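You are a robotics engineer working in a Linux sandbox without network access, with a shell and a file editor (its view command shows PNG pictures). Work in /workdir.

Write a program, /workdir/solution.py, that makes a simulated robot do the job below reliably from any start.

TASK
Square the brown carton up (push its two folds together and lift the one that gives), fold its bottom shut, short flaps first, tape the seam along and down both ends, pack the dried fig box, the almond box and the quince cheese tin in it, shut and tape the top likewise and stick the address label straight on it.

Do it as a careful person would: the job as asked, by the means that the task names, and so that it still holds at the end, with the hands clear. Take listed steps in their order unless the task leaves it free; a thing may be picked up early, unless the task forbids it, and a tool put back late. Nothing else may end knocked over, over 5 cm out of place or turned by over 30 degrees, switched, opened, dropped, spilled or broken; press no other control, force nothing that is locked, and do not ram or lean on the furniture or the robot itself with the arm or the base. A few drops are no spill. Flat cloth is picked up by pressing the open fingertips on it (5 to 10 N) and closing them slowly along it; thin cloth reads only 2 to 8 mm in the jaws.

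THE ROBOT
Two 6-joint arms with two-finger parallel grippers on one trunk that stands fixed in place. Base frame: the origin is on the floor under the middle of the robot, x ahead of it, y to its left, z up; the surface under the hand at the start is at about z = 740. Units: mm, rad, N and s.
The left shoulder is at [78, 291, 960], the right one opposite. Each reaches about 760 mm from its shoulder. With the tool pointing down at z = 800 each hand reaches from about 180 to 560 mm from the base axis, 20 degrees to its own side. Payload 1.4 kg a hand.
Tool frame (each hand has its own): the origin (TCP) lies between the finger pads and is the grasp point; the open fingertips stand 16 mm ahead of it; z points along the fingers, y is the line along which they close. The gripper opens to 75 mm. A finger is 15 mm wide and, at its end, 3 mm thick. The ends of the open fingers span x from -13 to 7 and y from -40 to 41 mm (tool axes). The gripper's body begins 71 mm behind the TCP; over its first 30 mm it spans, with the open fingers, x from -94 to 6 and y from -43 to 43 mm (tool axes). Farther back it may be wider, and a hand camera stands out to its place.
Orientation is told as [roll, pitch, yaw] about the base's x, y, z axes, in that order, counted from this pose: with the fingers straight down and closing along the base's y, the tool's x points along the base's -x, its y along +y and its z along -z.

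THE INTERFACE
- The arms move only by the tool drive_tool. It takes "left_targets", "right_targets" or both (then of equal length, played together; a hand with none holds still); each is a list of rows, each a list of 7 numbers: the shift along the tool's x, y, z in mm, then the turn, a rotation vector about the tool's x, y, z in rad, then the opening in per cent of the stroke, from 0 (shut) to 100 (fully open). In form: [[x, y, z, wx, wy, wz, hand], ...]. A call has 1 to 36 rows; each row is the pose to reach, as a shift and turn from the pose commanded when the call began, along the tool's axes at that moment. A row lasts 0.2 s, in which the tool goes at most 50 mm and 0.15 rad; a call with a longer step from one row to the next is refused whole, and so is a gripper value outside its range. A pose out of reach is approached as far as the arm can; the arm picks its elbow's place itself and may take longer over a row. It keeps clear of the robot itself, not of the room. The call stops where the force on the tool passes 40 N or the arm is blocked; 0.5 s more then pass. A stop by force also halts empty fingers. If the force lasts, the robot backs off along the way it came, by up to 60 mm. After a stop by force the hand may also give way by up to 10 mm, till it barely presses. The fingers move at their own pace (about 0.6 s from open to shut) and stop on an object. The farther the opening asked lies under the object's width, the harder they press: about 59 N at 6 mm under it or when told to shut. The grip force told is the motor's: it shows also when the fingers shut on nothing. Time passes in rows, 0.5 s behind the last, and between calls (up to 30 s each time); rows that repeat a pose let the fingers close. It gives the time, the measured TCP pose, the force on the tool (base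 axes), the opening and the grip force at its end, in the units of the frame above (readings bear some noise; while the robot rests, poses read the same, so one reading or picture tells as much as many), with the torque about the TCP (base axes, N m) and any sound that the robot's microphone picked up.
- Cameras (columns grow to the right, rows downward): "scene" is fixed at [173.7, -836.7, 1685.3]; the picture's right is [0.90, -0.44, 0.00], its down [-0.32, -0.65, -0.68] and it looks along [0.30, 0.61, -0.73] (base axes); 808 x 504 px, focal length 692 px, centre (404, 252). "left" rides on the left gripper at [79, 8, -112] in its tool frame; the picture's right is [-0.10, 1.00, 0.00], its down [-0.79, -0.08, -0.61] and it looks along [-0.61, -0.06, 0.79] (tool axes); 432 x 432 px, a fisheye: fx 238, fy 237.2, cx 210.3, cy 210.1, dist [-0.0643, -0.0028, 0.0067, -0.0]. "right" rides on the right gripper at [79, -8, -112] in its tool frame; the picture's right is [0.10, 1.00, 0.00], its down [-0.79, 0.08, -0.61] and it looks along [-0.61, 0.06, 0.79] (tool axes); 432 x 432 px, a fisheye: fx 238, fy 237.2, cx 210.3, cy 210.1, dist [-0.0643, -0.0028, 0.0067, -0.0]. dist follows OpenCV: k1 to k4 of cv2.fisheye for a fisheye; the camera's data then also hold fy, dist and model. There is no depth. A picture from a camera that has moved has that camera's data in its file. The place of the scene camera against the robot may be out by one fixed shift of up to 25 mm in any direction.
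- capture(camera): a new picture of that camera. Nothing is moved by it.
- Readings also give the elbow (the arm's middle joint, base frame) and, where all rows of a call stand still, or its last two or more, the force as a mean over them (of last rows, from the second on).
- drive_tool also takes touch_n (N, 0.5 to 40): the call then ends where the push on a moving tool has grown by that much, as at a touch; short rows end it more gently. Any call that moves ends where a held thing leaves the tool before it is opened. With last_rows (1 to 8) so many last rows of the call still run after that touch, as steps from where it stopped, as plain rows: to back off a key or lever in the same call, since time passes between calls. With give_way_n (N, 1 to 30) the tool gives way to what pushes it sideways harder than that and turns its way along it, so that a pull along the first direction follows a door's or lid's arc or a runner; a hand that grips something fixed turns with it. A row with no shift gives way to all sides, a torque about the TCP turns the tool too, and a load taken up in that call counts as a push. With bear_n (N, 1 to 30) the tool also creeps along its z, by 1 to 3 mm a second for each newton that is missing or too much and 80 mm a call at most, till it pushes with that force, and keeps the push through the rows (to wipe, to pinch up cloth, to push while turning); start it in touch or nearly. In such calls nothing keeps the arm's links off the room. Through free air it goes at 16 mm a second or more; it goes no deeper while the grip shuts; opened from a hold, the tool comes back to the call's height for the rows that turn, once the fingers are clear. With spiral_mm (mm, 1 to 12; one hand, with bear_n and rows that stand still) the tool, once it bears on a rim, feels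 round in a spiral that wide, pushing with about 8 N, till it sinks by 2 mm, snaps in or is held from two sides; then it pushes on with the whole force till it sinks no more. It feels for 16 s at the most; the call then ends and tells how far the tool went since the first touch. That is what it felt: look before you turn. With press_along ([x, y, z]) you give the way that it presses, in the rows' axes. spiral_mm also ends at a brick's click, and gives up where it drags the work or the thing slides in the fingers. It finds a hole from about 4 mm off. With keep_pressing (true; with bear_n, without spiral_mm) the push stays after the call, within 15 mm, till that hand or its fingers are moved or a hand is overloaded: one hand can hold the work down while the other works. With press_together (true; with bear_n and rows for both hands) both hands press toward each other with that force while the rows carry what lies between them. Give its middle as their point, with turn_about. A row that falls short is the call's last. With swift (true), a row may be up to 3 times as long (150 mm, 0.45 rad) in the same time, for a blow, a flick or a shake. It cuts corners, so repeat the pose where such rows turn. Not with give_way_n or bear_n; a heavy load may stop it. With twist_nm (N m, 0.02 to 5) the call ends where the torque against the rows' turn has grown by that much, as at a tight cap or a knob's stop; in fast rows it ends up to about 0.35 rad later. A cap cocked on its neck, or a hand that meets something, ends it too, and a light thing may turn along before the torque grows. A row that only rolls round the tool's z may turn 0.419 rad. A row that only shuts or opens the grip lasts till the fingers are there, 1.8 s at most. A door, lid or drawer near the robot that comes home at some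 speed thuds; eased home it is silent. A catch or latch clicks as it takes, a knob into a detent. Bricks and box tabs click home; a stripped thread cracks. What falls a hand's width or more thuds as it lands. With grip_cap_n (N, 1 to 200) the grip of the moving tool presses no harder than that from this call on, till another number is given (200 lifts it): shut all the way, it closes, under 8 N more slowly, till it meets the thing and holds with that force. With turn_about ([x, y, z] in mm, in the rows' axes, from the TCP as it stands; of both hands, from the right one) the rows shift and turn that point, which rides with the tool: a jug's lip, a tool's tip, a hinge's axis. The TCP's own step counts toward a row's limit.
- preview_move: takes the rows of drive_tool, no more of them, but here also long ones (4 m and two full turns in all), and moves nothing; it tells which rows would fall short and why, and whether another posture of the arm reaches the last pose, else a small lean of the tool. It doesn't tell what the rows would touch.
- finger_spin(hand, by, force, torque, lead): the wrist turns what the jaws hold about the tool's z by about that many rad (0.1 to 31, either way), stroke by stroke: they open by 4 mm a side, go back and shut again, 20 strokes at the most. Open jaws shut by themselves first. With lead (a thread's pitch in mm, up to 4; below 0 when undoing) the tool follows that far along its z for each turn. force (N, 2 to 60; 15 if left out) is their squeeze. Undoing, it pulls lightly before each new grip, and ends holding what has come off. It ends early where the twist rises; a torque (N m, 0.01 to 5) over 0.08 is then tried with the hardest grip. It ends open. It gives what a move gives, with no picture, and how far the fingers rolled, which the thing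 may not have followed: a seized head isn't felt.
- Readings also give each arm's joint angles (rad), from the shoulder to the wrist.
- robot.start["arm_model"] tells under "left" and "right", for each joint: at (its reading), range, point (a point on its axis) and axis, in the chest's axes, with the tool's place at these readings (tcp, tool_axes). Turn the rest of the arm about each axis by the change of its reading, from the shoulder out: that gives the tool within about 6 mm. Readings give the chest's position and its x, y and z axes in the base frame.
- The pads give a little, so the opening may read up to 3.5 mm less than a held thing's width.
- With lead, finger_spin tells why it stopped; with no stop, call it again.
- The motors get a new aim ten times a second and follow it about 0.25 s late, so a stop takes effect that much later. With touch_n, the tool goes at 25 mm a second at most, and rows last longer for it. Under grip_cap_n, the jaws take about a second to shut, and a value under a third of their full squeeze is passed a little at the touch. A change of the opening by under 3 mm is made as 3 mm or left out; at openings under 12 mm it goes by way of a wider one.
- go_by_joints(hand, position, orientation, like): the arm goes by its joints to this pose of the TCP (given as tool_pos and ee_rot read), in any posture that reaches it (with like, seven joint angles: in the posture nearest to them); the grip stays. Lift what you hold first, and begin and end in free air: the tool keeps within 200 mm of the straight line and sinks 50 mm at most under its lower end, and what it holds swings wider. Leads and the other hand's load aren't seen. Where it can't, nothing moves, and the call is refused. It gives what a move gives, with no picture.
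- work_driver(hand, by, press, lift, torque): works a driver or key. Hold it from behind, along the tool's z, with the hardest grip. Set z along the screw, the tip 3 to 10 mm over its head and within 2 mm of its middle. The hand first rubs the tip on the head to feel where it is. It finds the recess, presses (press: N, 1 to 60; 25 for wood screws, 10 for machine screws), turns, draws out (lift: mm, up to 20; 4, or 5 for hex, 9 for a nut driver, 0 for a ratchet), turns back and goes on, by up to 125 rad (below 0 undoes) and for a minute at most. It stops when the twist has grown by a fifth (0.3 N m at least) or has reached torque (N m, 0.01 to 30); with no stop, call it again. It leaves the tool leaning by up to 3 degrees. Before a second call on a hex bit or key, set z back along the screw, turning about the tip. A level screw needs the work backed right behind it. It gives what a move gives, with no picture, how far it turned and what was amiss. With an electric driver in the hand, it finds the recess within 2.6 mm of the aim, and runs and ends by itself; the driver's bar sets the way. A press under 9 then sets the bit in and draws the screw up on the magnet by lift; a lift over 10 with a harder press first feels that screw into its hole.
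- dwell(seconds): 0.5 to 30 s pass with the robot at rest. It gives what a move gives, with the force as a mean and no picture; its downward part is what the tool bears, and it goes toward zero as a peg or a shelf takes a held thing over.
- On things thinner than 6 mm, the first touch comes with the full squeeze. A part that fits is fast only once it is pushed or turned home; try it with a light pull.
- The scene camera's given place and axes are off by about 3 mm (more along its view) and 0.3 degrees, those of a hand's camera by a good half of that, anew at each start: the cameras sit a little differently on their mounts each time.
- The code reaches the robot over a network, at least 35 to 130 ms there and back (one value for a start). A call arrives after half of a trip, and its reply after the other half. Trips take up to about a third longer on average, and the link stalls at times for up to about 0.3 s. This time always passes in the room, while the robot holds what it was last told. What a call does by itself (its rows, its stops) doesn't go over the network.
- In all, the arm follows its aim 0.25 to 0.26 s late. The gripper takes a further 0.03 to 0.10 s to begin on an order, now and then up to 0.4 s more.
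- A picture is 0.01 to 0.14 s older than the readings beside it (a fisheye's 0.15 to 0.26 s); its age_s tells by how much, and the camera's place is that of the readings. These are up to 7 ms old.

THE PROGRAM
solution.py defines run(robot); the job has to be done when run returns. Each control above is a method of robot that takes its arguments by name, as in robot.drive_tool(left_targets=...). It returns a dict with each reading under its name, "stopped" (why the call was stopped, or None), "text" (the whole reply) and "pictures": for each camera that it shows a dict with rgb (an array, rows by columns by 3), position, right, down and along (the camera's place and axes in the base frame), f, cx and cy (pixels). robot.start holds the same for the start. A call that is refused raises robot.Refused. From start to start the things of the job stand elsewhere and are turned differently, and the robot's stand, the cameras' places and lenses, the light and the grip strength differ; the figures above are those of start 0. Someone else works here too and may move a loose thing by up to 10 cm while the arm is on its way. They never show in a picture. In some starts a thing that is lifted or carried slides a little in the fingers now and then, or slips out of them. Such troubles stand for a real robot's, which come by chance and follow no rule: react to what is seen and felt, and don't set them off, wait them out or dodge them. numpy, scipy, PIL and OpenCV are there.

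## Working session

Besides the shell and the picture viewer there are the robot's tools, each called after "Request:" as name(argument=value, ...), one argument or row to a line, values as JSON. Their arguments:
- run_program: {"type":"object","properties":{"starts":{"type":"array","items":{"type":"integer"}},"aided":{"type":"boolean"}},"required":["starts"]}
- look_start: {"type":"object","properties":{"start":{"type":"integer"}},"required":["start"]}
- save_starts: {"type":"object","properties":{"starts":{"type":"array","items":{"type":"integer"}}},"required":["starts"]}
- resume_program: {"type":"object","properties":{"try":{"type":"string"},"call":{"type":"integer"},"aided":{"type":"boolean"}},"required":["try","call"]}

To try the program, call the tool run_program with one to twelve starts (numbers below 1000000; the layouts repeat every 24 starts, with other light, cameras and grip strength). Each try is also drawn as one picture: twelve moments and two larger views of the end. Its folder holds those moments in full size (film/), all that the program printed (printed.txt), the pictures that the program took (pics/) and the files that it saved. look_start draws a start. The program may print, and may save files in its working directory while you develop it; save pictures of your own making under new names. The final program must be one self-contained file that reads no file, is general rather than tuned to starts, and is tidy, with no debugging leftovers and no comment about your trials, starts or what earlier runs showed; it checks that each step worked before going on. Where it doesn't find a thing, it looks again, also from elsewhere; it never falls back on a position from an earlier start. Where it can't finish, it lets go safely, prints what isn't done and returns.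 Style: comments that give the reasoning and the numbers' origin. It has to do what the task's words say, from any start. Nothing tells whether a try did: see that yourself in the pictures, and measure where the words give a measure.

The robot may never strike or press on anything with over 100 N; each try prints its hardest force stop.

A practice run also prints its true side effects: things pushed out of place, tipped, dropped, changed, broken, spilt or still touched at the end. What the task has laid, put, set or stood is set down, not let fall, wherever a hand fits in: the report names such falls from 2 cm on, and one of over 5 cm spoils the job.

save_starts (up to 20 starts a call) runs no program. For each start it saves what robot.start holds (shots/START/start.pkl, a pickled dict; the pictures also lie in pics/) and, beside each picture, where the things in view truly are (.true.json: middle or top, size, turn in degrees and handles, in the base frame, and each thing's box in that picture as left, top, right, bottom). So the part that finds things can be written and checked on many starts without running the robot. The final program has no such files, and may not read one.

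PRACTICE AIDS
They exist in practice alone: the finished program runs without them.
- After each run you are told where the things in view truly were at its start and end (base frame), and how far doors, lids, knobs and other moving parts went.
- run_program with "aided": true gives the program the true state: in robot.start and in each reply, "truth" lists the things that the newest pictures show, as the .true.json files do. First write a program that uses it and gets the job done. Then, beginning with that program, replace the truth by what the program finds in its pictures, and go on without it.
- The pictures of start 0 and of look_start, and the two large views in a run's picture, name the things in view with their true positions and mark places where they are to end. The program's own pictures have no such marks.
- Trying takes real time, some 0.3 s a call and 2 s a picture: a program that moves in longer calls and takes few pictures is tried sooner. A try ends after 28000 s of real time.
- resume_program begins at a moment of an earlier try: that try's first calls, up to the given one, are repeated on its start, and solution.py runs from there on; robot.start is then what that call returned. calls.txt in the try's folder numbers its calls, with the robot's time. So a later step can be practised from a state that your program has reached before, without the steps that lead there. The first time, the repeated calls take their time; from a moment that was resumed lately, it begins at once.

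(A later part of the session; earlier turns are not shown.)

View /workdir/v/s.png

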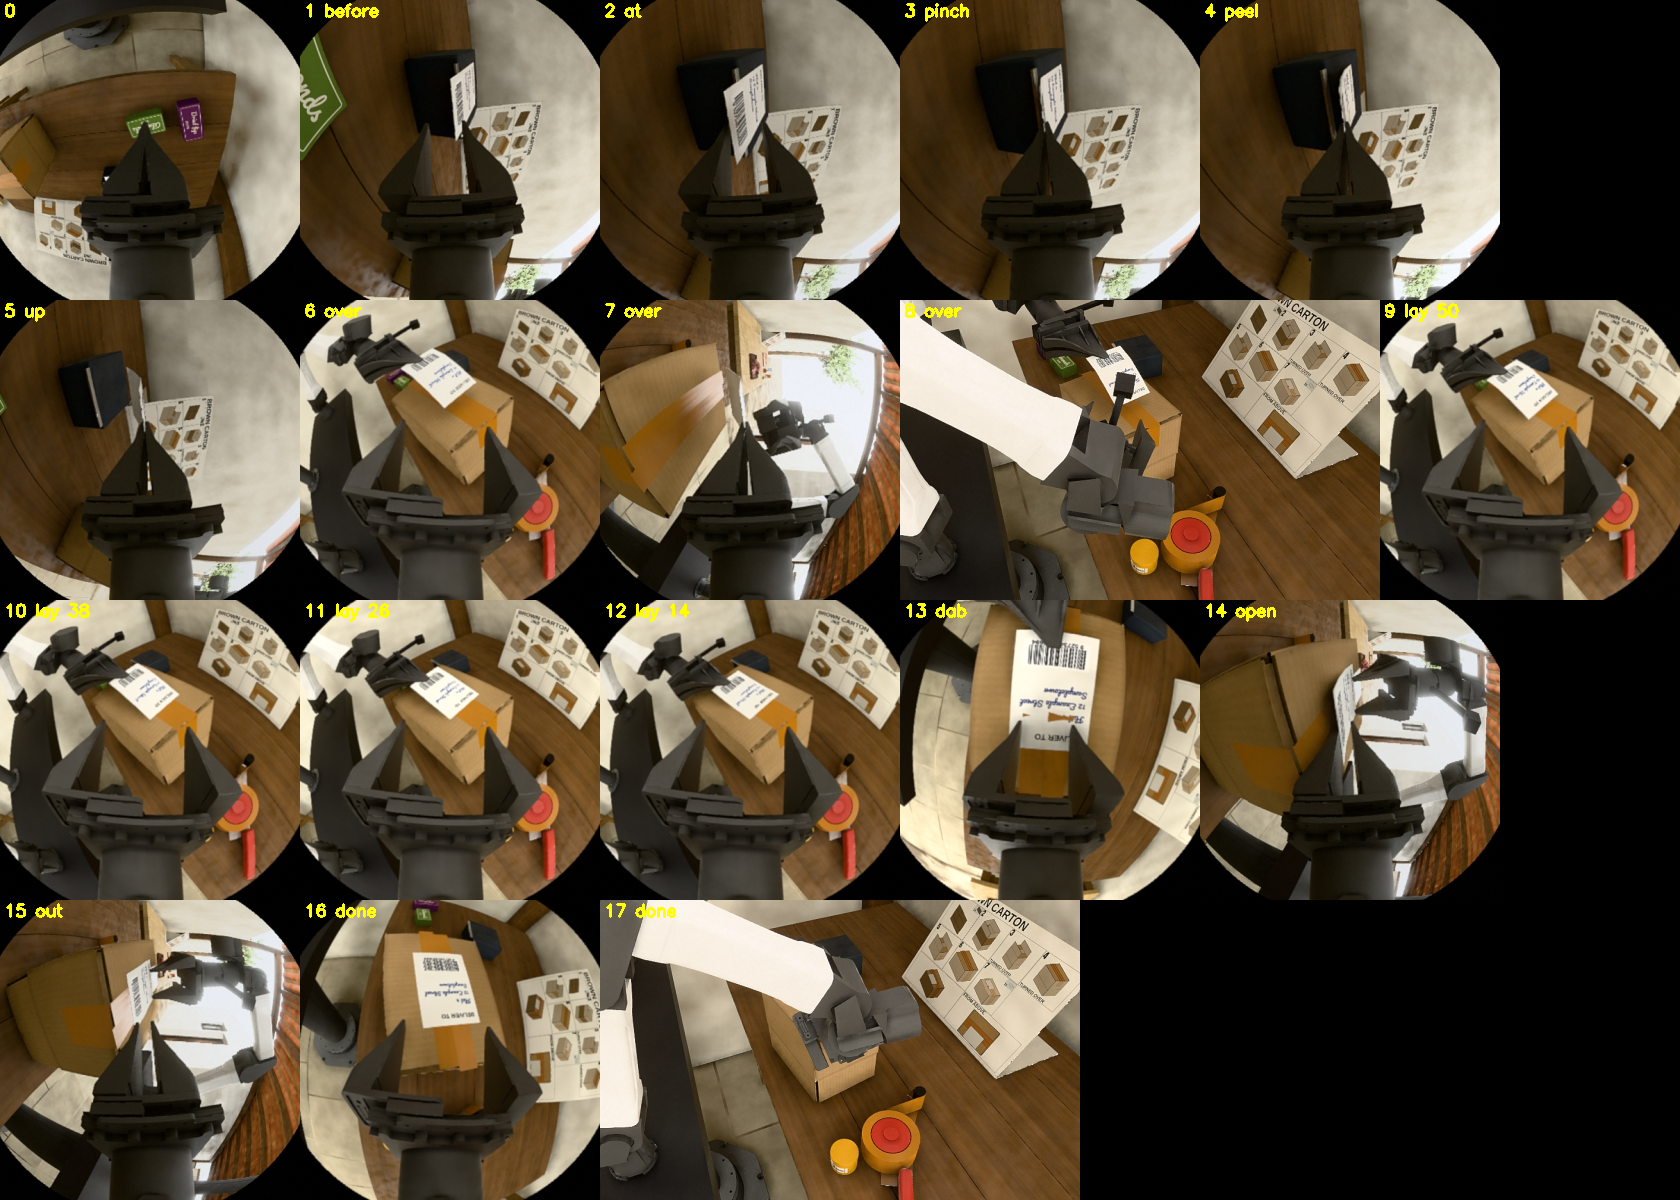

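```bash
cd /workdir && cat src/a_math.py src/b_rig.py
```

```text
import re
from itertools import product

import cv2
import numpy as np
from scipy import ndimage
from scipy.optimize import least_squares
from scipy.spatial.transform import Rotation

# ---------------------------------------------------------------- geometry (mm, rad, N; base frame)

X, Y, Z = np.eye(3)
NOTHING = np.zeros(3)
DEG = np.pi / 180
TABLE = 740.0
DOWN = np.diag([-1.0, 1.0, -1.0])       # tool axes with the fingers straight down
HANDS = ('left', 'right')
SIDE = {'left': 1, 'right': -1}
OTHER = {'left': 'right', 'right': 'left'}


class GiveUp(Exception):
    """A step that cannot be done; the text says which."""


def vec(*a):
    return np.array(a, float)


def norm(v):
    return float(np.linalg.norm(v))


def unit(v):
    return np.asarray(v, float) / np.linalg.norm(v)


def wrap(a, period=2 * np.pi):
    return (a + period / 2) % period - period / 2


def rot(v):
    return cv2.Rodrigues(np.asarray(v, float).reshape(3))[0]


def rotvec(R):
    return Rotation.from_matrix(R).as_rotvec()


def about(axis, angle):
    """Turn about base axis 0, 1 or 2; an array of angles gives an array of matrices."""
    angle = np.asarray(angle, float)
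    R = np.zeros(angle.shape + (3, 3))
    i, j = (axis + 1) % 3, (axis + 2) % 3
    R[..., axis, axis] = 1
    R[..., i, i] = R[..., j, j] = np.cos(angle)
    R[..., j, i] = np.sin(angle)
    R[..., i, j] = -np.sin(angle)
    return R


def Rx(a):
    return about(0, a)


def Ry(a):
    return about(1, a)


def Rz(a):
    return about(2, a)


def heading(v):
    return float(np.arctan2(v[1], v[0]))


def level(a):
    return vec(np.cos(a), np.sin(a), 0)


def axes(z, x):
    """Tool axes with the fingers along z and the camera's side as near to x as can be."""
    z = unit(z)
    x = unit(x - z * np.dot(x, z))
    return np.column_stack([x, np.cross(z, x), z])


# ---------------------------------------------------------------- the arms

# Link lengths and joint ranges, reduced from robot.start["arm_model"]; the right arm mirrors the left.
SHOULDER, UPPER, FORE, FORE_TILT, WRIST = 20.0, 264.0, 252.4, 0.2395, 74.0
WRIST_TO_TCP = vec(44.2, 0, 166)
RANGE = np.array([[-2.583, 3.019], [-1.535, 2.059], [0.035, 3.054], [-1.535, 1.535], [0.035, 3.106], [-2.059, 2.059]])


def mount(hand):
    return vec(60, 300 * SIDE[hand], 960)


def chain(hand, q):
    """TCP, tool axes, and a point on each joint's axis with that axis. Takes one posture or many."""
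    s, q = SIDE[hand], np.moveaxis(np.asarray(q, float), -1, 0)
    A = Rz(-s * q[0])
    B = A @ Ry(q[1] + q[2] + q[3])
    C = B @ Rx(-s * (q[4] - np.pi / 2))
    R = C @ Rz(-s * q[5])
    shoulder = mount(hand) + A[..., 0] * SHOULDER
    elbow = shoulder + (A @ Ry(q[1]))[..., 2] * UPPER
    fore = elbow + (A @ Ry(q[1] + q[2] - FORE_TILT))[..., 2] * FORE
    wrist = fore + B[..., 2] * WRIST
    points = np.stack([0 * wrist + mount(hand), shoulder, elbow, fore, wrist, wrist], -2)
    turns = np.stack([-s * A[..., 2], A[..., 1], A[..., 1], A[..., 1], -s * B[..., 0], -s * C[..., 2]], -2)
    return wrist + R @ WRIST_TO_TCP, R, points, turns


def fk(hand, q):
    return chain(hand, q)[:2]


def ik(hand, p, R):
    """Elbow-up posture for one pose or many, and how far (rad) it keeps from the joints' ends and a straight arm."""
    s = SIDE[hand]
    w = p - R @ WRIST_TO_TCP - mount(hand)
    swing = np.arctan2(w[..., 1], w[..., 0])
    z = np.einsum('...ji,...j->...i', Rz(swing), R[..., 2])
    aside = np.arcsin(np.clip(-z[..., 1], -1, 1))
    pitch = np.arctan2(z[..., 0], z[..., 2])
    pitch = np.where(pitch < -np.pi / 2, pitch + 2 * np.pi, pitch)
    out = np.hypot(w[..., 0], w[..., 1]) - SHOULDER - WRIST * np.sin(pitch)
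    up = w[..., 2] - WRIST * np.cos(pitch)
    far = np.hypot(out, up)
    bend = np.arccos(np.clip((far ** 2 - UPPER ** 2 - FORE ** 2) / (2 * UPPER * FORE), -1, 1))
    q2 = np.arctan2(out, up) - np.arctan2(FORE * np.sin(bend), UPPER + FORE * np.cos(bend))
    q3 = bend + FORE_TILT
    M = np.swapaxes(Rz(swing) @ Ry(pitch) @ Rx(aside), -1, -2) @ R
    q = np.stack([-s * swing, q2, q3, pitch - q2 - q3, np.pi / 2 - s * aside,
                  -s * np.arctan2(M[..., 1, 0], M[..., 0, 0])], -1)
    margin = np.minimum(q - RANGE[:, 0], RANGE[:, 1] - q).min(-1)
    margin = np.minimum(margin, 1.4 - np.abs(aside))        # the wrist is singular at a quarter turn aside
    return q, np.minimum(margin, bend - 0.25 - np.maximum(far - UPPER - FORE, 0) / 100)


def joint_torque(hand, q, force, point):
    """N m at each joint that make the tool push with this force at this point (tool frame)."""
    p, R, points, turns = chain(hand, q)
    return np.einsum('...ij,...j->...i', np.cross(turns, (p + R @ point)[..., None, :] - points), force) / 1000


# ---------------------------------------------------------------- what could collide

def finger_balls():
    """One finger as balls (x, y from its inner face, z, radius): a fin that widens toward the tool's -x."""
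    balls = []
    for z, back, r in ((13.5, -10, 2.2), (8, -15, 2.8), (0, -22, 4), (-10, -31, 5.2), (-21, -43, 6.5),
                       (-33, -62, 8.5), (-44, -85, 9), (-58, -96, 12)):
        count = int(np.clip((6 - back) / (2.4 * r), 2, 4))
        balls += [(x, r, z, r) for x in np.linspace(back + r, 6 - r, count)]
    return np.array(balls)


FINGER = finger_balls()
PALM = np.array([(x, y, -72, 13) for x in (-82, -57, -32, -7) for y in (-30, 0, 30)]      # slide plate
                + [(-44, 0, z, 32) for z in (-105, -130, -160)] + [(-82, 0, -92, 14)]     # motor
                + [(x, 0, -117, 8) for x in (0, 20, 40, 60)] + [(87, 0, -121, 20)])       # camera on its rod


def arm_balls(hand, q, gap, held=None):
    """Centres (..., n, 3) and radii of balls that cover the arm, fingers first; held adds balls in the tool frame."""
    p, R, points, turns = chain(hand, q)
    fingers = FINGER + vec(0, gap / 2, 0, 0)
    tool = np.vstack([fingers, fingers * vec(1, -1, 1, 1), PALM] + ([] if held is None else [held]))
    shoulder, elbow, fore, wrist = (points[..., i, :] for i in range(1, 5))
    knee = elbow + np.cross((fore - elbow) / FORE, turns[..., 1, :]) * 55      # the forearm is cranked at the elbow
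    motor = -SIDE[hand] * turns[..., 4, :]
    links = ([(shoulder + (elbow - shoulder) * t, 45) for t in (0, 0.25, 0.5, 0.75, 1)]
             + [(knee + (fore - knee) * t, 40) for t in (0.1, 0.3, 0.5, 0.7, 0.85, 1)]
             + [((fore + wrist) / 2, 36), (wrist - motor * 55, 38)])
    centres = np.concatenate([p[..., None, :] + np.einsum('...ij,kj->...ki', R, tool[:, :3]),
                              np.stack([c for c, _ in links], -2)], -2)
    return centres, np.r_[tool[:, 3], [r for _, r in links]]


class Box:
    """A block in the room: its middle, its axes as columns, and its full size."""

    def __init__(self, centre, R, size):
        self.centre, self.R, self.half = np.asarray(centre, float), R, np.asarray(size, float) / 2

    def distance(self, points):
        d = np.abs((points - self.centre) @ self.R) - self.half
        return np.linalg.norm(np.maximum(d, 0), axis=-1) + np.minimum(d.max(-1), 0)

    def corners(self):
        signs = np.array([(i, j, k) for i in (-1, 1) for j in (-1, 1) for k in (-1, 1)])
        return self.centre + signs * self.half @ self.R.T


class Balls:
    """The room that an arm takes up, as an obstacle."""

    def __init__(self, centres, radii):
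        self.centres, self.radii = centres.reshape(-1, 3), np.broadcast_to(radii, centres.shape[:-1]).ravel()

    def distance(self, points):
        d2 = (points ** 2).sum(-1)[..., None] + (self.centres ** 2).sum(-1) - 2 * points @ self.centres.T
        return (np.sqrt(np.maximum(d2, 0)) - self.radii).min(-1)


def clear_of(balls, boxes):
    """Least gap between the balls of an arm (one posture or many) and the boxes."""
    centres, radii = balls
    return min([float((b.distance(centres) - radii).min()) for b in boxes], default=1e3)


def apart(a, b):
    """Least gap between two arms, posture by posture."""
    (ca, ra), (cb, rb) = a, b
    d2 = (ca ** 2).sum(-1)[..., :, None] + (cb ** 2).sum(-1)[..., None, :] - 2 * ca @ np.swapaxes(cb, -1, -2)
    return float((np.sqrt(np.maximum(d2, 0)) - ra[:, None] - rb).min())


# ---------------------------------------------------------------- moving the arms

# Measured by reversing each joint in free air: how far it stays behind its command, and its play behind the reading.
DRAG = vec(0.28, 0.62, 0.52, 0.33, 0.48, 0.40) * DEG
PLAY = vec(0.18, 0.03, 0.03, 0.03, 0.06, 0.09) * DEG
STIFFNESS = vec(80, 80, 80, 10, 10, 10)      # N m/rad, from the give under known loads
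TIP = vec(-1, 0, 16)                         # middle of the fingertips, tool frame
OPEN = 75.0
STAND = Box((-50, 0, 600), np.eye(3), (450, 1000, 600))     # the plate that carries the arms


def to(p=None, R=None, gap=None, push=None):
    """A waypoint: TCP, tool axes, opening (mm) and the force to press with; None keeps what was."""
    return [p, R, gap, push]


def tip_at(point, R, spot=TIP, gap=None, push=None):
    """The waypoint that puts a spot of the tool (or of what it holds) on a point."""
    return to(point - R @ spot, R, gap, push)


def backed(way, by, gap=None):
    """The waypoint this far back along the fingers."""
    return to(way[0] - by * way[1][:, 2], way[1], gap)


class Arm:
    """What is known of one arm. All poses but `sent` are true ones, with the reading errors taken out."""

    def __init__(self, hand):
        self.hand = hand
        self.offset, self.shift, self.eye = np.zeros(6), np.zeros(3), np.zeros(6)     # joints, base, camera mount
        self.sense = np.zeros(6)        # the way each joint last moved, -1 to 1
        self.trim = np.zeros(6)         # what is left of the following error
        self.gap, self.push, self.spot = OPEN, np.zeros(3), TIP
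        self.load = None                # weight (N) and its place in the tool frame
        self.held = None                # balls that cover a held thing
        self.width = None               # the opening on a held thing
        self.aim = self.sent = None
        self.unsure = False             # a stop has left the robot's command only roughly known

    def empty(self):
        self.load = self.held = self.width = None
        self.spot = TIP

    def joints(self, p, R):
        return ik(self.hand, p - self.shift, R)[0]

    def pose(self, q):
        p, R = fk(self.hand, q)
        return p + self.shift, R

    def reach(self, p, R, push=None):
        """Margin (rad) to the joints' ends. They hold for the command, and so with the lead for a push."""
        q, margin = ik(self.hand, p - self.shift, R)
        if np.min(margin) < -0.1:
            return -1.0
        q = q - self.offset
        if push is not None:
            q = q + joint_torque(self.hand, q, push, self.spot) / STIFFNESS
        return float(np.min(ik(self.hand, *fk(self.hand, q))[1]))

    def balls(self, q, gap=None):
        gap = self.gap if gap is None else gap
        centres, radii = arm_balls(self.hand, q, max(gap, self.width or 0), self.held)
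        return centres + self.shift, radii

    def lead(self, q, sense, push):
        """How far the command has to lie beyond a true posture: reading error, friction, load and wanted push."""
        torque = joint_torque(self.hand, q, push, self.spot)
        if self.load is not None:
            torque = torque + joint_torque(self.hand, q, self.load[0] * Z, self.load[1])
        return (DRAG + PLAY) * sense + torque / STIFFNESS + self.trim - self.offset


class Rig:
    """Both arms, driven in true poses, and the things that free moves keep away from."""

    def __init__(self, robot):
        self.robot, self.reply = robot, robot.start
        self.carton, self.things = None, {}
        self.arm = {h: Arm(h) for h in HANDS}
        self.rng = np.random.default_rng(0)
        for h in HANDS:
            self.arm[h].sent = self.arm[h].aim = self.read(h)

    def read(self, hand):
        roll, pitch, yaw = self.reply[hand + '_ee_rot']
        return vec(*self.reply[hand + '_tool_pos']), Rz(yaw) @ Ry(pitch) @ Rx(roll) @ DOWN

    def posture(self, hand):
        arm = self.arm[hand]
        return ik(hand, *self.read(hand))[0] + arm.offset - PLAY * arm.sense

    def at(self, hand):
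        return self.arm[hand].pose(self.posture(hand))

    def point(self, hand, spot=TIP):
        p, R = self.at(hand)
        return p + R @ spot

    def opening(self, hand):
        return self.reply[hand + '_grip_width']

    def wait(self, seconds):
        self.reply = self.robot.dwell(seconds=seconds)

    def grip(self, hand, gap, cap=200):
        self.reply = self.robot.drive_tool(**{hand + '_targets': [[0, 0, 0, 0, 0, 0, gap / OPEN * 100]]},
                                           grip_cap_n=cap)
        self.arm[hand].gap = gap

    def steps(self, ways, speed, turn):
        """Cuts the waypoints of one or both hands into rows that keep in step."""
        rows = {h: [] for h in ways}
        last = {h: [*self.arm[h].aim, self.arm[h].gap, self.arm[h].push] for h in ways}
        for i in range(max(map(len, ways.values()))):
            goal = {h: [old if new is None else new for new, old in zip(w[min(i, len(w) - 1)], last[h])]
                    for h, w in ways.items()}
            spin = {h: rotvec(last[h][1].T @ goal[h][1]) for h in ways}
            n = max(int(np.ceil(max(norm(goal[h][0] - last[h][0]) / speed, norm(spin[h]) / turn,
                                    norm(goal[h][3] - last[h][3]) / 2, 1) - 1e-6)) for h in ways)
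            for h in ways:
                a, b = last[h], goal[h]
                rows[h] += [(a[0] + (b[0] - a[0]) * t, a[1] @ rot(spin[h] * t), b[2], a[3] + (b[3] - a[3]) * t)
                            for t in np.arange(1, n + 1) / n]
            last = goal
        return rows

    def go(self, left=None, right=None, speed=25, turn=0.1, hold=0, **options):
        """Straight moves through the waypoints; speed (mm) and turn (rad) are per row. False if it was stopped."""
        ways = {h: w for h, w in zip(HANDS, (left, right)) if w is not None}
        rows = self.steps(ways, speed, turn)
        return self.play({h: r + r[-1:] * hold for h, r in rows.items()}, **options)

    def move(self, hand, *ways, **options):
        return self.go(**{hand: list(ways)}, **options)

    def shift(self, hand, by, **options):
        return self.move(hand, to(self.arm[hand].aim[0] + by), **options)

    def commands(self, rows):
        """Each row with the pose to send for it. Where the lead makes a step too long for a row, it is halved."""
        plan = {h: [] for h in rows}
        state = {h: (self.arm[h].joints(*self.arm[h].aim), self.arm[h].sense, ik(h, *self.arm[h].sent)[0])
                 for h in rows}
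        for i in range(len(next(iter(rows.values())))):
            new, parts = {}, 1
            for h, (before, sense, sent) in state.items():
                q = self.arm[h].joints(*rows[h][i][:2])
                sense = np.clip(sense + (q - before) / (0.15 * DEG), -1, 1)
                new[h] = q, sense, q + self.arm[h].lead(q, sense, rows[h][i][3])
                (p0, R0), (p1, R1) = fk(h, sent), fk(h, new[h][2])
                parts = max(parts, int(np.ceil(max(norm(p1 - p0) / 47, norm(rotvec(R0.T @ R1)) / 0.125))))
            for h in rows:
                plan[h] += [(*fk(h, q), new[h][1], rows[h][i]) for q in np.linspace(state[h][2], new[h][2], parts + 1)[1:]]
            state = new
        return plan

    def play(self, rows, **options):
        plan = self.commands(rows)
        while all(plan.values()):
            targets = {}
            for h in plan:
                p0, R0 = self.arm[h].sent
                targets[h] = np.array([[*R0.T @ (p - p0), *rotvec(R0.T @ R), row[2] / OPEN * 100]
                                       for p, R, _, row in plan[h][:36]])
            # A call ends before it has turned by 1.9 rad, where rotation vectors stop adding up well.
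            turned = np.max([np.linalg.norm(t[:, 3:6], axis=1) for t in targets.values()], 0)
            count = int(np.argmax(np.r_[turned, 9] > 1.9))
            self.reply = self.robot.drive_tool(**{h + '_targets': t[:count].tolist() for h, t in targets.items()},
                                               **options)
            short = [str(text) for key, text in self.reply.items() if 'out of reach' in key]
            stopped = self.reply['stopped'] = self.reply['stopped'] or ' '.join(short)
            row = re.search(r'row (\d+)', stopped or '')
            last = (min(int(row.group(1)), count) if row else count) - 1
            for h in plan:
                arm = self.arm[h]
                start = plan[h][last - 1][:2] if last else arm.sent
                p, R, arm.sense, row = plan[h][last]
                arm.sent, arm.aim, (arm.gap, arm.push) = (p, R), row[:2], row[2:]
                if stopped:
                    self.after_stop(h, start, 'measured one' in stopped)
                plan[h] = plan[h][count:]
            if stopped:
                return False
        return True

    def after_stop(self, hand, start, reset):
        """A stop leaves the command on the row's line as far as the tool got, or puts it on the measured pose."""
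        arm, (p, R) = self.arm[hand], self.read(hand)
        arm.unsure = True
        if reset:
            arm.sent, arm.push = (p, R), np.zeros(3)
        else:
            line, spin = arm.sent[0] - start[0], rotvec(start[1].T @ arm.sent[1])
            got = ((p - start[0]) @ line + 9e4 * rotvec(start[1].T @ R) @ spin) / max(line @ line + 9e4 * spin @ spin, 1e-9)
            arm.sent = start[0] + line * got, start[1] @ rot(spin * np.clip(got, 0, 1))
        q = ik(hand, *arm.sent)[0]
        arm.aim = arm.pose(q - arm.lead(q + arm.offset, arm.sense, arm.push))

    def feel(self, hand):
        """The force with which the hand's spot presses, from how far the soft joints stay behind their aim."""
        arm, q = self.arm[hand], self.posture(hand)
        levers = np.array([joint_torque(hand, q, axis, arm.spot) for axis in (X, Y, Z)]).T / STIFFNESS[:, None]
        return arm.push + np.linalg.lstsq(levers, arm.joints(*arm.aim) - q, rcond=None)[0]

    def settle(self, hand):
        """In free air: takes out what is left of the following error."""
        arm = self.arm[hand]
        arm.trim = np.clip(arm.trim + arm.joints(*arm.aim) - self.posture(hand), -0.1, 0.1)
        self.move(hand, to(), hold=1)

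    def anchor(self, hand):
        """In free air: sets the robot's command to a known pose, as all rows count from it."""
        arm = self.arm[hand]
        self.reply = self.robot.go_by_joints(hand=hand, position=arm.sent[0].tolist(), like=self.reply[hand + '_joint angles'],
                                             orientation=Rotation.from_matrix(arm.sent[1] @ DOWN).as_euler('xyz').tolist())
        arm.unsure = False

    # -- free moves

    def room(self, without=()):
        """The boxes of all things and of the carton's boards, but for the named ones."""
        boxes = [box for name, box in self.things.items() if name not in without]
        return boxes + (self.carton.boxes(without) if self.carton else [])

    def clearance(self, hand, q, boxes, gap=None, other=True):
        """For each posture, the least gap to the table, the stand, the boxes and the other arm."""
        centres, radii = self.arm[hand].balls(q, gap)
        gaps = [centres[..., 2] - radii - TABLE] + [b.distance(centres) - radii for b in boxes]
        least = np.minimum(np.min(gaps, 0).min(-1), (STAND.distance(centres) - radii)[..., :-13].min(-1))
        if other:
            mate = self.arm[OTHER[hand]]
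            c, r = mate.balls(mate.joints(*mate.aim))
            d2 = (centres ** 2).sum(-1)[..., None] + (c ** 2).sum(-1) - 2 * centres @ c.T
            # The robot itself refuses rows that bring these balls within some 20 mm.
            least = np.minimum(least, (np.sqrt(np.maximum(d2, 0)) - r - radii[:, None]).min((-1, -2)) - 20)
        return least

    def judge(self, hand, ways, boxes, gap=None, other=True):
        """Least joint margin (rad) and least gap (mm) over a list of waypoints."""
        p, R = np.array([w[0] for w in ways]), np.array([w[1] for w in ways])
        arm = self.arm[hand]
        reach = arm.reach(p, R, np.array([NOTHING if w[3] is None else w[3] for w in ways]))
        if reach < 0:
            return reach, -1e3
        return reach, float(self.clearance(hand, arm.joints(p, R), boxes, gap, other).min())

    def choose(self, hand, options, plan, boxes, gap=None, room=8, other=True):
        """The option whose waypoints leave 0.15 rad at the joints and `room` mm around the arm, or come nearest.

        Each option begins with its cost, in shares of these margins; `plan` makes the waypoints of the rest.
        Returns the share that is reached, and the option.
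        """
        best = -np.inf, -np.inf, None
        for cost, *option in sorted(options, key=lambda o: o[0]):
            if 1 - cost <= best[0]:
                break
            reach, clear = self.judge(hand, plan(*option), boxes, gap, other)
            share = min(reach / 0.15, clear / room, 1)
            if share - cost > best[0]:
                best = share - cost, share, option
        return best[1:]

    def route(self, hand, goal, gap):
        """A path in joint space that keeps 20 mm off everything, or less close to its two ends."""
        arm, boxes = self.arm[hand], self.room()
        start = arm.joints(*arm.aim)
        ends = [(q, float(self.clearance(hand, q, boxes, gap))) for q in (start, goal)]
        reach = min(0.03, arm.reach(*arm.aim) - 1e-3, arm.reach(*arm.pose(goal)) - 1e-3)

        def free(a, b):
            q = np.linspace(a, b, int(np.abs(b - a).max() / 0.03) + 2)
            need = np.min([np.full(len(q), 20.0)] + [c - 1 + 15 * np.abs(q - e).max(1) for e, c in ends], 0)
            p, R = arm.pose(q)
            return (np.abs(arm.joints(p, R) - q).max() < 1e-3 and arm.reach(p, R) >= reach
                    and bool((self.clearance(hand, q, boxes, gap) >= need).all()))

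        if free(start, goal):
            return [start, goal]
        # Two trees grow toward each other (RRT-connect); the path is then cut short.
        trees = [[(start, None)], [(goal, None)]]
        low, high = np.minimum(start, goal) - 0.7, np.maximum(start, goal) + 0.7
        for attempt in range(2500):
            mine, theirs = trees[attempt % 2], trees[1 - attempt % 2]
            wish = self.rng.uniform(np.maximum(low, RANGE[:, 0]), np.minimum(high, RANGE[:, 1]))
            near = min(mine, key=lambda node: norm(node[0] - wish))
            new = near[0] + (wish - near[0]) * min(1, self.rng.uniform(0.08, 0.6) / norm(wish - near[0]))
            if not free(near[0], new):
                continue
            mine.append((new, near))
            meet = min(theirs, key=lambda node: norm(node[0] - new))
            if free(new, meet[0]):
                break
        else:
            raise GiveUp(f'the {hand} arm finds no free way')
        halves = []
        for node in ((mine[-1], meet) if attempt % 2 == 0 else (meet, mine[-1])):
            halves.append([])
            while node:
                halves[-1].append(node[0])
                node = node[1]
        path = halves[0][::-1] + halves[1]
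        for _ in range(40):
            i, j = sorted(self.rng.integers(0, len(path) - 1, 2))
            a, b = (path[k] + (path[k + 1] - path[k]) * self.rng.random() for k in (i, j))
            if i < j and free(a, b):
                path = path[:i + 1] + [a, b] + path[j + 1:]
        return path

    def travel(self, hand, way, pace=1.0):
        """Takes one hand to a waypoint through free air."""
        arm = self.arm[hand]
        gap = arm.gap if way[2] is None else way[2]
        if arm.reach(way[0], way[1]) < 0.02:
            raise GiveUp(f'the {hand} arm cannot reach {np.round(way[0])}')
        if arm.unsure:
            self.anchor(hand)
        arm.trim = np.zeros(6)
        path = self.route(hand, arm.joints(way[0], way[1]), max(gap, arm.gap))
        fine = np.vstack([np.linspace(a, b, 40) for a, b in zip(path, path[1:])])
        p, R = arm.pose(fine)
        turn = np.linalg.norm(Rotation.from_matrix(np.swapaxes(R[:-1], 1, 2) @ R[1:]).as_rotvec(), axis=1)
        # Rows of 36 mm or 0.11 rad leave room for the lead under the call's limits; the ends are eased.
        cost = np.r_[0, np.cumsum(np.maximum(np.linalg.norm(np.diff(p, axis=0), axis=1) / 36, turn / 0.11))] / pace
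        share = np.r_[0.5, np.ones(max(int(np.ceil(cost[-1] - 1.1)), 0)), 0.6]
        marks = np.cumsum(share) / share.sum() * cost[-1]
        p, R = arm.pose(np.column_stack([np.interp(marks, cost, column) for column in fine.T]))
        if not self.play({hand: [(a, b, gap, np.zeros(3)) for a, b in zip(p, R)]}):
            raise Stopped(f"the {hand} arm was stopped on its way: {self.reply['stopped']}")


class Stopped(GiveUp):
    """A free move that ended early, as when a held thing slips out."""


def view(rig, hand, target, side, distance, gap=OPEN):
    """Takes the hand to where its camera sees the target, from as near to this side and distance as the arm allows."""
    # The fingers fill the lower half of the picture, so the target is put 20 degrees above its middle.
    eye, sight = vec(79, 8 * SIDE[hand], -112), vec(-np.sin(18 * DEG), 0, np.cos(18 * DEG))
    wish = axes(-unit(side), Z + 0.3 * unit(mount(hand) - target) * vec(1, 1, 0))

    def plan(a, b, roll, scale):
        ray = wish @ rot(vec(a, b, 0)) @ Rz(roll)
        R = ray @ axes(sight, X).T
        return [to(target - ray[:, 2] * distance * scale - R @ eye, R, gap)]

    options = [(np.hypot(a, b) / 120 + abs(roll) / 900 + abs(scale - 1), a * DEG, b * DEG, roll * DEG, scale)
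               for a, b, roll, scale in product(range(-45, 46, 15), range(-45, 46, 15), range(-180, 180, 45), (1, 0.8, 1.2))]
    rig.travel(hand, *plan(*rig.choose(hand, options, plan, rig.room(), gap, room=25)[1]))
    rig.wait(0.5)
```

```bash
cd /workdir; cat src/c_model.py src/h_flaps.py
```

```text
# ---------------------------------------------------------------- the carton

# Measured in the pictures: length and width, the board, the flaps, and their creases' heights from the middle.
LONG, SHORT, BOARD, FLAP = 210.0, 150.0, 3.6, 75.0
CREASE = {'near': 55.5, 'left': 52.0, 'far': 55.5, 'right': 52.0}
WALLS = tuple(CREASE)
UP, LOW = 1, -1               # the two ends
SQUARE, FLAT = np.pi / 2, 2 * DEG
LID = 55.5 + BOARD / 2        # from the middle to the outside of the shut long flaps
RIM = 55.5 + FLAP             # from the middle to the edge of the open long flaps


class Carton:
    """Twelve boards. Its axes are the base's when it stands with its long side to the robot; p is its middle.

    skew is the angle at which the far wall has risen over the near one; flaps count inward from open.
    """

    def __init__(self, p, R, skew=SQUARE, flaps=None):
        self.p, self.R, self.skew = np.array(p, float), R, skew
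        self.flaps = dict(flaps or {(e, w): 0.0 for e in (UP, LOW) for w in WALLS})

    def but(self, **change):
        return Carton(**{**self.__dict__, **change})

    def moved(self, xy, yaw):
        """The same carton, standing elsewhere."""
        return self.but(p=vec(*xy, self.p[2]), R=Rz(yaw))

    @property
    def yaw(self):
        return heading(self.R[:, 1]) - np.pi / 2

    def place(self, x, y, z):
        return self.p + self.R @ vec(x, y, z)

    def wall(self, name):
        """Middle, direction along it (leftward or away), outward normal and length of a wall."""
        rise = vec(np.sin(self.skew), -np.cos(self.skew), 0)
        sign = 1 if name in ('far', 'left') else -1
        if name in ('near', 'far'):
            middle, along, out, length = rise * SHORT / 2, Y, X, LONG
        else:
            middle, along, out, length = Y * LONG / 2, rise, np.cross(Z, rise), SHORT
        return self.p + self.R @ (middle + out * BOARD / 2) * sign, self.R @ along, self.R @ out * sign, length

    def on_flap(self, name, angle, radius, lift=0.0, end=UP):
        """A point at this radius from the crease, `lift` off the flap's outer face, with the flap at this angle."""
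        middle, _, out, _ = self.wall(name)
        up, c, s = self.R[:, 2] * end, np.cos(angle), np.sin(angle)
        return middle + up * CREASE[name] + (up * c - out * s) * radius + (out * c + up * s) * (lift + BOARD / 2)

    def panels(self):
        """The boards as boxes: first axis away from the carton's middle, second along the wall."""
        boxes = {}
        for name in WALLS:
            middle, along, out, length = self.wall(name)
            boxes[name] = Box(middle, np.column_stack([self.R[:, 2], along, out]), (2 * CREASE[name], length, BOARD))
            for end in (UP, LOW):
                up, c, s = self.R[:, 2] * end, np.cos(self.flaps[end, name]), np.sin(self.flaps[end, name])
                R = np.column_stack([up * c - out * s, along, out * c + up * s])
                boxes[end, name] = Box(middle + up * CREASE[name] + R[:, 0] * FLAP / 2, R, (FLAP, length - 6, BOARD))
        return boxes

    def boxes(self, without=()):
        return [box for name, box in self.panels().items() if name not in without]

    def bent(self, name, angle):
        return self.but(flaps={**self.flaps, (UP, name): angle})


def standing(xy, yaw, shut_below):
    """A square carton with its upper end open, on its shut bottom or on the edges of its open flaps."""
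    flaps = {(e, w): SQUARE * (e == LOW and shut_below) for e in (UP, LOW) for w in WALLS}
    return Carton(vec(*xy, TABLE + (LID if shut_below else RIM)), Rz(yaw), SQUARE, flaps)


# ---------------------------------------------------------------- folding the flaps

TIP_END = vec(-2, 0, 16)      # middle of the shut fingertips' end face


def spring_back(angle):
    """Where a flap comes to rest after it was bent this far (measured from 50 to 155 degrees)."""
    return max(0.62 * (angle - 10 * DEG), 0)


def flap_hold(c, wall, side, angle=0.0, lean=52 * DEG, off=40, radius=55):
    """A grip on an open flap, 20 mm deep, from a hand that leans along it: upright, it would be out of reach."""
    _, along, out, _ = c.wall(wall)
    edge = c.R[:, 2] * np.cos(angle) - out * np.sin(angle)
    return to(c.on_flap(wall, angle, radius, -BOARD / 2) + along * side * off,
              axes(-edge * np.cos(lean) - along * side * np.sin(lean), along * side))


def shift_open(rig, xy, yaw):
    """Moves the standing carton by one of its open long flaps."""
    def ways(wall, side):
        c = rig.carton
        return [flap_hold(c.moved(c.p[:2] + (xy - c.p[:2]) * t, c.yaw + wrap(yaw - c.yaw) * t), wall, side)
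                for t in np.linspace(0, 1, 5)]

    plan = lambda *o: [backed(ways(*o)[0], 65), *ways(*o), backed(ways(*o)[-1], 65)]
    plans = [(*rig.choose(h, [(0, w, SIDE[h]) for w in ('far', 'near')], plan, list(rig.things.values()), other=False), h)
             for h in HANDS]
    print('shift', plans)
    share, how, hand = max(plans, key=lambda plan: plan[0])
    rig.arm[hand].spot = NOTHING
    rig.travel(hand, backed(ways(*how)[0], 65, 45))
    look(rig, hand, 'flap')
    rig.move(hand, ways(*how)[0], speed=10)
    rig.move(hand, to(gap=0), hold=4)
    rig.move(hand, *[to(p + 5 * Z, R) for p, R, *_ in ways(*how)], ways(*how)[-1], speed=12, turn=0.08, hold=1)
    rig.carton = rig.carton.moved(xy, yaw)
    leave_flap(rig, hand)
    return look(rig, hand, 'shifted')


def leave_flap(rig, hand):
    rig.move(hand, to(gap=40), hold=2)
    rig.move(hand, backed(rig.arm[hand].aim, 65), speed=14)
    rig.arm[hand].spot = TIP


def crease(rig, hand, wall, last):
    """Folds a flap inward with the fingertips on its edge.

    A push on its face would slide the empty carton away. Pressing down on the edge folds it with a force that the
    table takes, and adds the friction for the 1.2 N inward that get it started.
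    """
    long = wall in ('near', 'far')

    def way(angle, lean, pitch, camera, off, lift=0.0, down=0.0, inward=0.0, gap=None):
        _, along, out, _ = rig.carton.wall(wall)
        lean = min(lean + angle / 5, max(lean, 20 * DEG))
        R = rot(out * pitch) @ axes(-Z * np.cos(lean) - out * np.sin(lean), camera * out)
        return tip_at(rig.carton.on_flap(wall, angle, FLAP) + along * off + lift * Z, R, TIP_END, gap,
                      -down * Z - inward * out)

    # The tips' end face holds best on the edge when the hand leans outward a little.
    first = rig.carton.flaps[UP, wall]
    options = [(abs(lean - 14) / 120 + abs(pitch) / 150 + abs(off) / 1500, lean * DEG, pitch * DEG, camera, off)
               for lean, pitch, camera, off in product(range(-26, 27, 5), range(-24, 25, 6), (1, -1),
                                                       (0, -35, 35, -70, 70) if long else (0, -25, 25))]
    # Forces measured on a long flap; a short one is 0.7 times as stiff.
    down = lambda a: (1.0 if long else 0.8) * np.interp(a / DEG, [0, 35, 60, 90], [9, 9, 7.5, 4.5])
    inward = lambda a: np.interp(a / DEG, [0, 15, 60, 90], [0, 1.2, 0.5, 0])
    plan = lambda *o: [way(first, *o, lift=12)] + [way(a, *o, down=down(a)) for a in np.linspace(first, last, 4)]
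    giving = [(UP, w) for w in WALLS if w == wall or rig.carton.flaps[UP, w] > 30 * DEG]
    share, how = rig.choose(hand, options, plan, rig.room(giving), 0)
    print('crease', wall, hand, round(share, 2), np.round(vec(*how[:2]) / DEG), how[2:])
    rig.arm[hand].spot = TIP_END
    rig.travel(hand, way(first, *how, lift=12, gap=0))
    rig.settle(hand)
    first = look(rig, hand, 'edge').flaps[UP, wall]
    rig.move(hand, way(first, *how, lift=1), speed=5, hold=1)
    arc = np.linspace(first, last, int((last - first) / (7 * DEG)) + 2)
    for part in (arc[:1], arc[1:3], arc[3:5], arc[5:]):
        rig.move(hand, *[way(a, *how, down=down(a), inward=inward(a)) for a in part], speed=6, hold=1)
        show(rig, hand, f'arc {part[-1] / DEG:.0f}')
    show(rig, hand, 'creased'); peek(rig, 'scene', 'creased')
    rest = spring_back(last)
    rig.move(hand, way(last - 10 * DEG, *how, down=2), way((last + rest) / 2, *how, lift=3), way(rest, *how, lift=8),
             way(rest, *how, lift=25), speed=10)
    rig.carton = rig.carton.bent(wall, rest)
    return look(rig, hand, 'free')


def overbend(rig, hand, wall, last=16, dwell=0):
    """Bends a creased short flap on to 160 degrees, so that it comes to rest level and the long ones pass over it.

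    One finger pushes it down while the other stands outside the wall; shutting them then leaves the carton in place.
    """
    def way(height, inside, gap, lean, off, down=0.0):
        middle, along, out, _ = rig.carton.wall(wall)
        R = axes(-Z * np.cos(lean) + along * np.sin(lean), -along)
        return tip_at(middle + Z * (CREASE[wall] + height) + along * off - out * (inside - gap / 2), R, TIP, gap,
                      -down * Z)

    options = [(abs(lean - 4) / 100, lean * DEG, off) for lean, off in product(range(0, 21, 4), range(-40, -9, 5))]
    plan = lambda *o: [way(60, 38, 52, *o), way(-35, 38, 52, *o)]
    share, how = rig.choose(hand, options, plan, rig.room([(UP, wall), wall]), 52, room=10)
    print('overbend', wall, hand, round(share, 2), how)
    rig.arm[hand].spot = TIP
    rig.travel(hand, way(62, 38, 52, *how))
    rig.settle(hand)
    look(rig, hand, 'over')
    rig.move(hand, way(42, 38, 52, *how), way(25, 38, 52, *how, 5), way(0, 38, 52, *how, 6), way(-15, 38, 52, *how, 5),
             way(-35, 38, 42, *how, 3), speed=7, hold=1)
    show(rig, hand, 'down'); peek(rig, hand, 'down')
    rig.move(hand, *[way(-35, gap - 2, gap, *how, 2) for gap in np.linspace(42, last, 5)[1:]], hold=3)
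    show(rig, hand, 'squeezed'); print('   grasp', rig.reply[hand + '_grasp_force']); peek(rig, hand, 'squeezed')
    if dwell: rig.wait(dwell)
    rig.move(hand, way(-33, 28, 34, *how, 2), way(-20, 34, 44, *how, 1), way(25, 34, 44, *how), speed=10)
    rig.carton = rig.carton.bent(wall, SQUARE)
    return look(rig, hand, 'free')


def fold_long(rig, wall):
    """Bends a long flap down in a grip at its end. The push downward keeps the light carton from tipping."""
    def way(angle, side, lean, off, last, down=0.0):
        p, R, *_ = flap_hold(rig.carton, wall, side, angle, lean, off, 60)
        return to(p, R, None, -down * Z)

    first = rig.carton.flaps[UP, wall]
    plan = lambda *o: ([backed(way(first, *o), 55), backed(way(spring_back(o[-1]), *o), 55)]
                       + [way(a, *o, 8) for a in np.linspace(first, o[-1], 5)])
    boxes = rig.room([(UP, w) for w in (wall, 'left', 'right')])
    plans = [(*rig.choose(h, [((85 - last) / 40 + abs(lean - 60) / 200, SIDE[h], lean * DEG, off, last * DEG)
                              for lean, off, last in product(range(45, 81, 5), (70, 85), range(60, 86, 5))],
                          plan, boxes, 10, room=3, other=False), h) for h in HANDS]
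    print('long', wall, [(round(s, 2), o[0], round(o[1] / DEG), o[2], round(o[3] / DEG), h) for s, o, h in plans])
    share, how, hand = max(plans, key=lambda plan: plan[0] + plan[1][-1])
    rig.arm[hand].spot = NOTHING
    rig.travel(hand, backed(way(first, *how), 55, 40))
    first = look(rig, hand, 'flap').flaps[UP, wall]
    rig.move(hand, way(first, *how), speed=10)
    rig.move(hand, to(gap=0), hold=4)
    last = how[-1]
    for a, b in ((first, 25 * DEG), (25 * DEG, 50 * DEG), (50 * DEG, last)):
        rig.move(hand, *[way(t, *how, 8) for t in np.linspace(a, b, 4)], speed=8, turn=0.07, hold=1)
    show(rig, hand, 'long'); peek(rig, hand, 'long')
    rig.wait(15)
    rest = spring_back(last)
    rig.move(hand, *[way(t, *how, down) for t, down in zip(np.linspace(last, rest, 4), (6, 4, 2, 0))], speed=8)
    rig.carton = rig.carton.bent(wall, rest)
    rig.move(hand, to(gap=20), hold=2)
    rig.move(hand, backed(rig.arm[hand].aim, 55), speed=14)
    look(rig, hand, 'free')
    return hand


def seam(c):
    """Middle of the lid, and as rows the directions along the seam (leftward), across it (to the robot), and up."""
    along = level(c.yaw + np.pi / 2)
    return c.p + Z * LID, np.array([along, np.cross(Z, along), Z])


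def hold_shut(rig):
    """The open left hand comes down on both long flaps and stays, leaning away from where the tape begins."""
    spot = vec(6, 0, 16)

    def way(at, lean, twist, height, gap=None, down=0.0, off=0.0):
        middle, (along, across, _) = seam(rig.carton)
        R = Rz(twist) @ axes(-Z * np.cos(lean) - along * np.sin(lean), along)
        return tip_at(middle + along * at + across * off + Z * height, R, spot, gap, -down * Z)

    options = [(abs(at - 50) / 200 + abs(lean - 30) / 40 + twist / 60, at, lean * DEG, twist * DEG)
               for at, lean, twist in product((35, 50, 65, 80), (26, 30, 33, 36), (0, 8, 16, 24))]
    rig.arm['left'].spot = spot
    share, how = rig.choose('left', options, lambda *o: [way(*o, 68), way(*o, 0, down=14)], [], 72)
    print('straddle', round(share, 2), how[0], np.round(vec(*how[1:]) / DEG))
    off = FLAP / 2 * (np.sin(rig.carton.flaps[UP, 'far']) - np.sin(rig.carton.flaps[UP, 'near']))
    rig.travel('left', way(*how, 68, 72, off=off))
    rig.settle('left')
    look(rig, 'left', 'straddle')
    rig.move('left', way(*how, 46, off=off), speed=8)
    rig.move('left', way(*how, 34, down=6, off=off / 2), way(*how, 20, 60, 11), way(*how, 8, 40, 13),
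             way(*how, 0, down=14), speed=4, hold=2)
    show(rig, 'left', 'straddle')
    rig.carton = rig.carton.bent('near', SQUARE).bent('far', SQUARE)
    return look(rig, 'left', 'shut')
```

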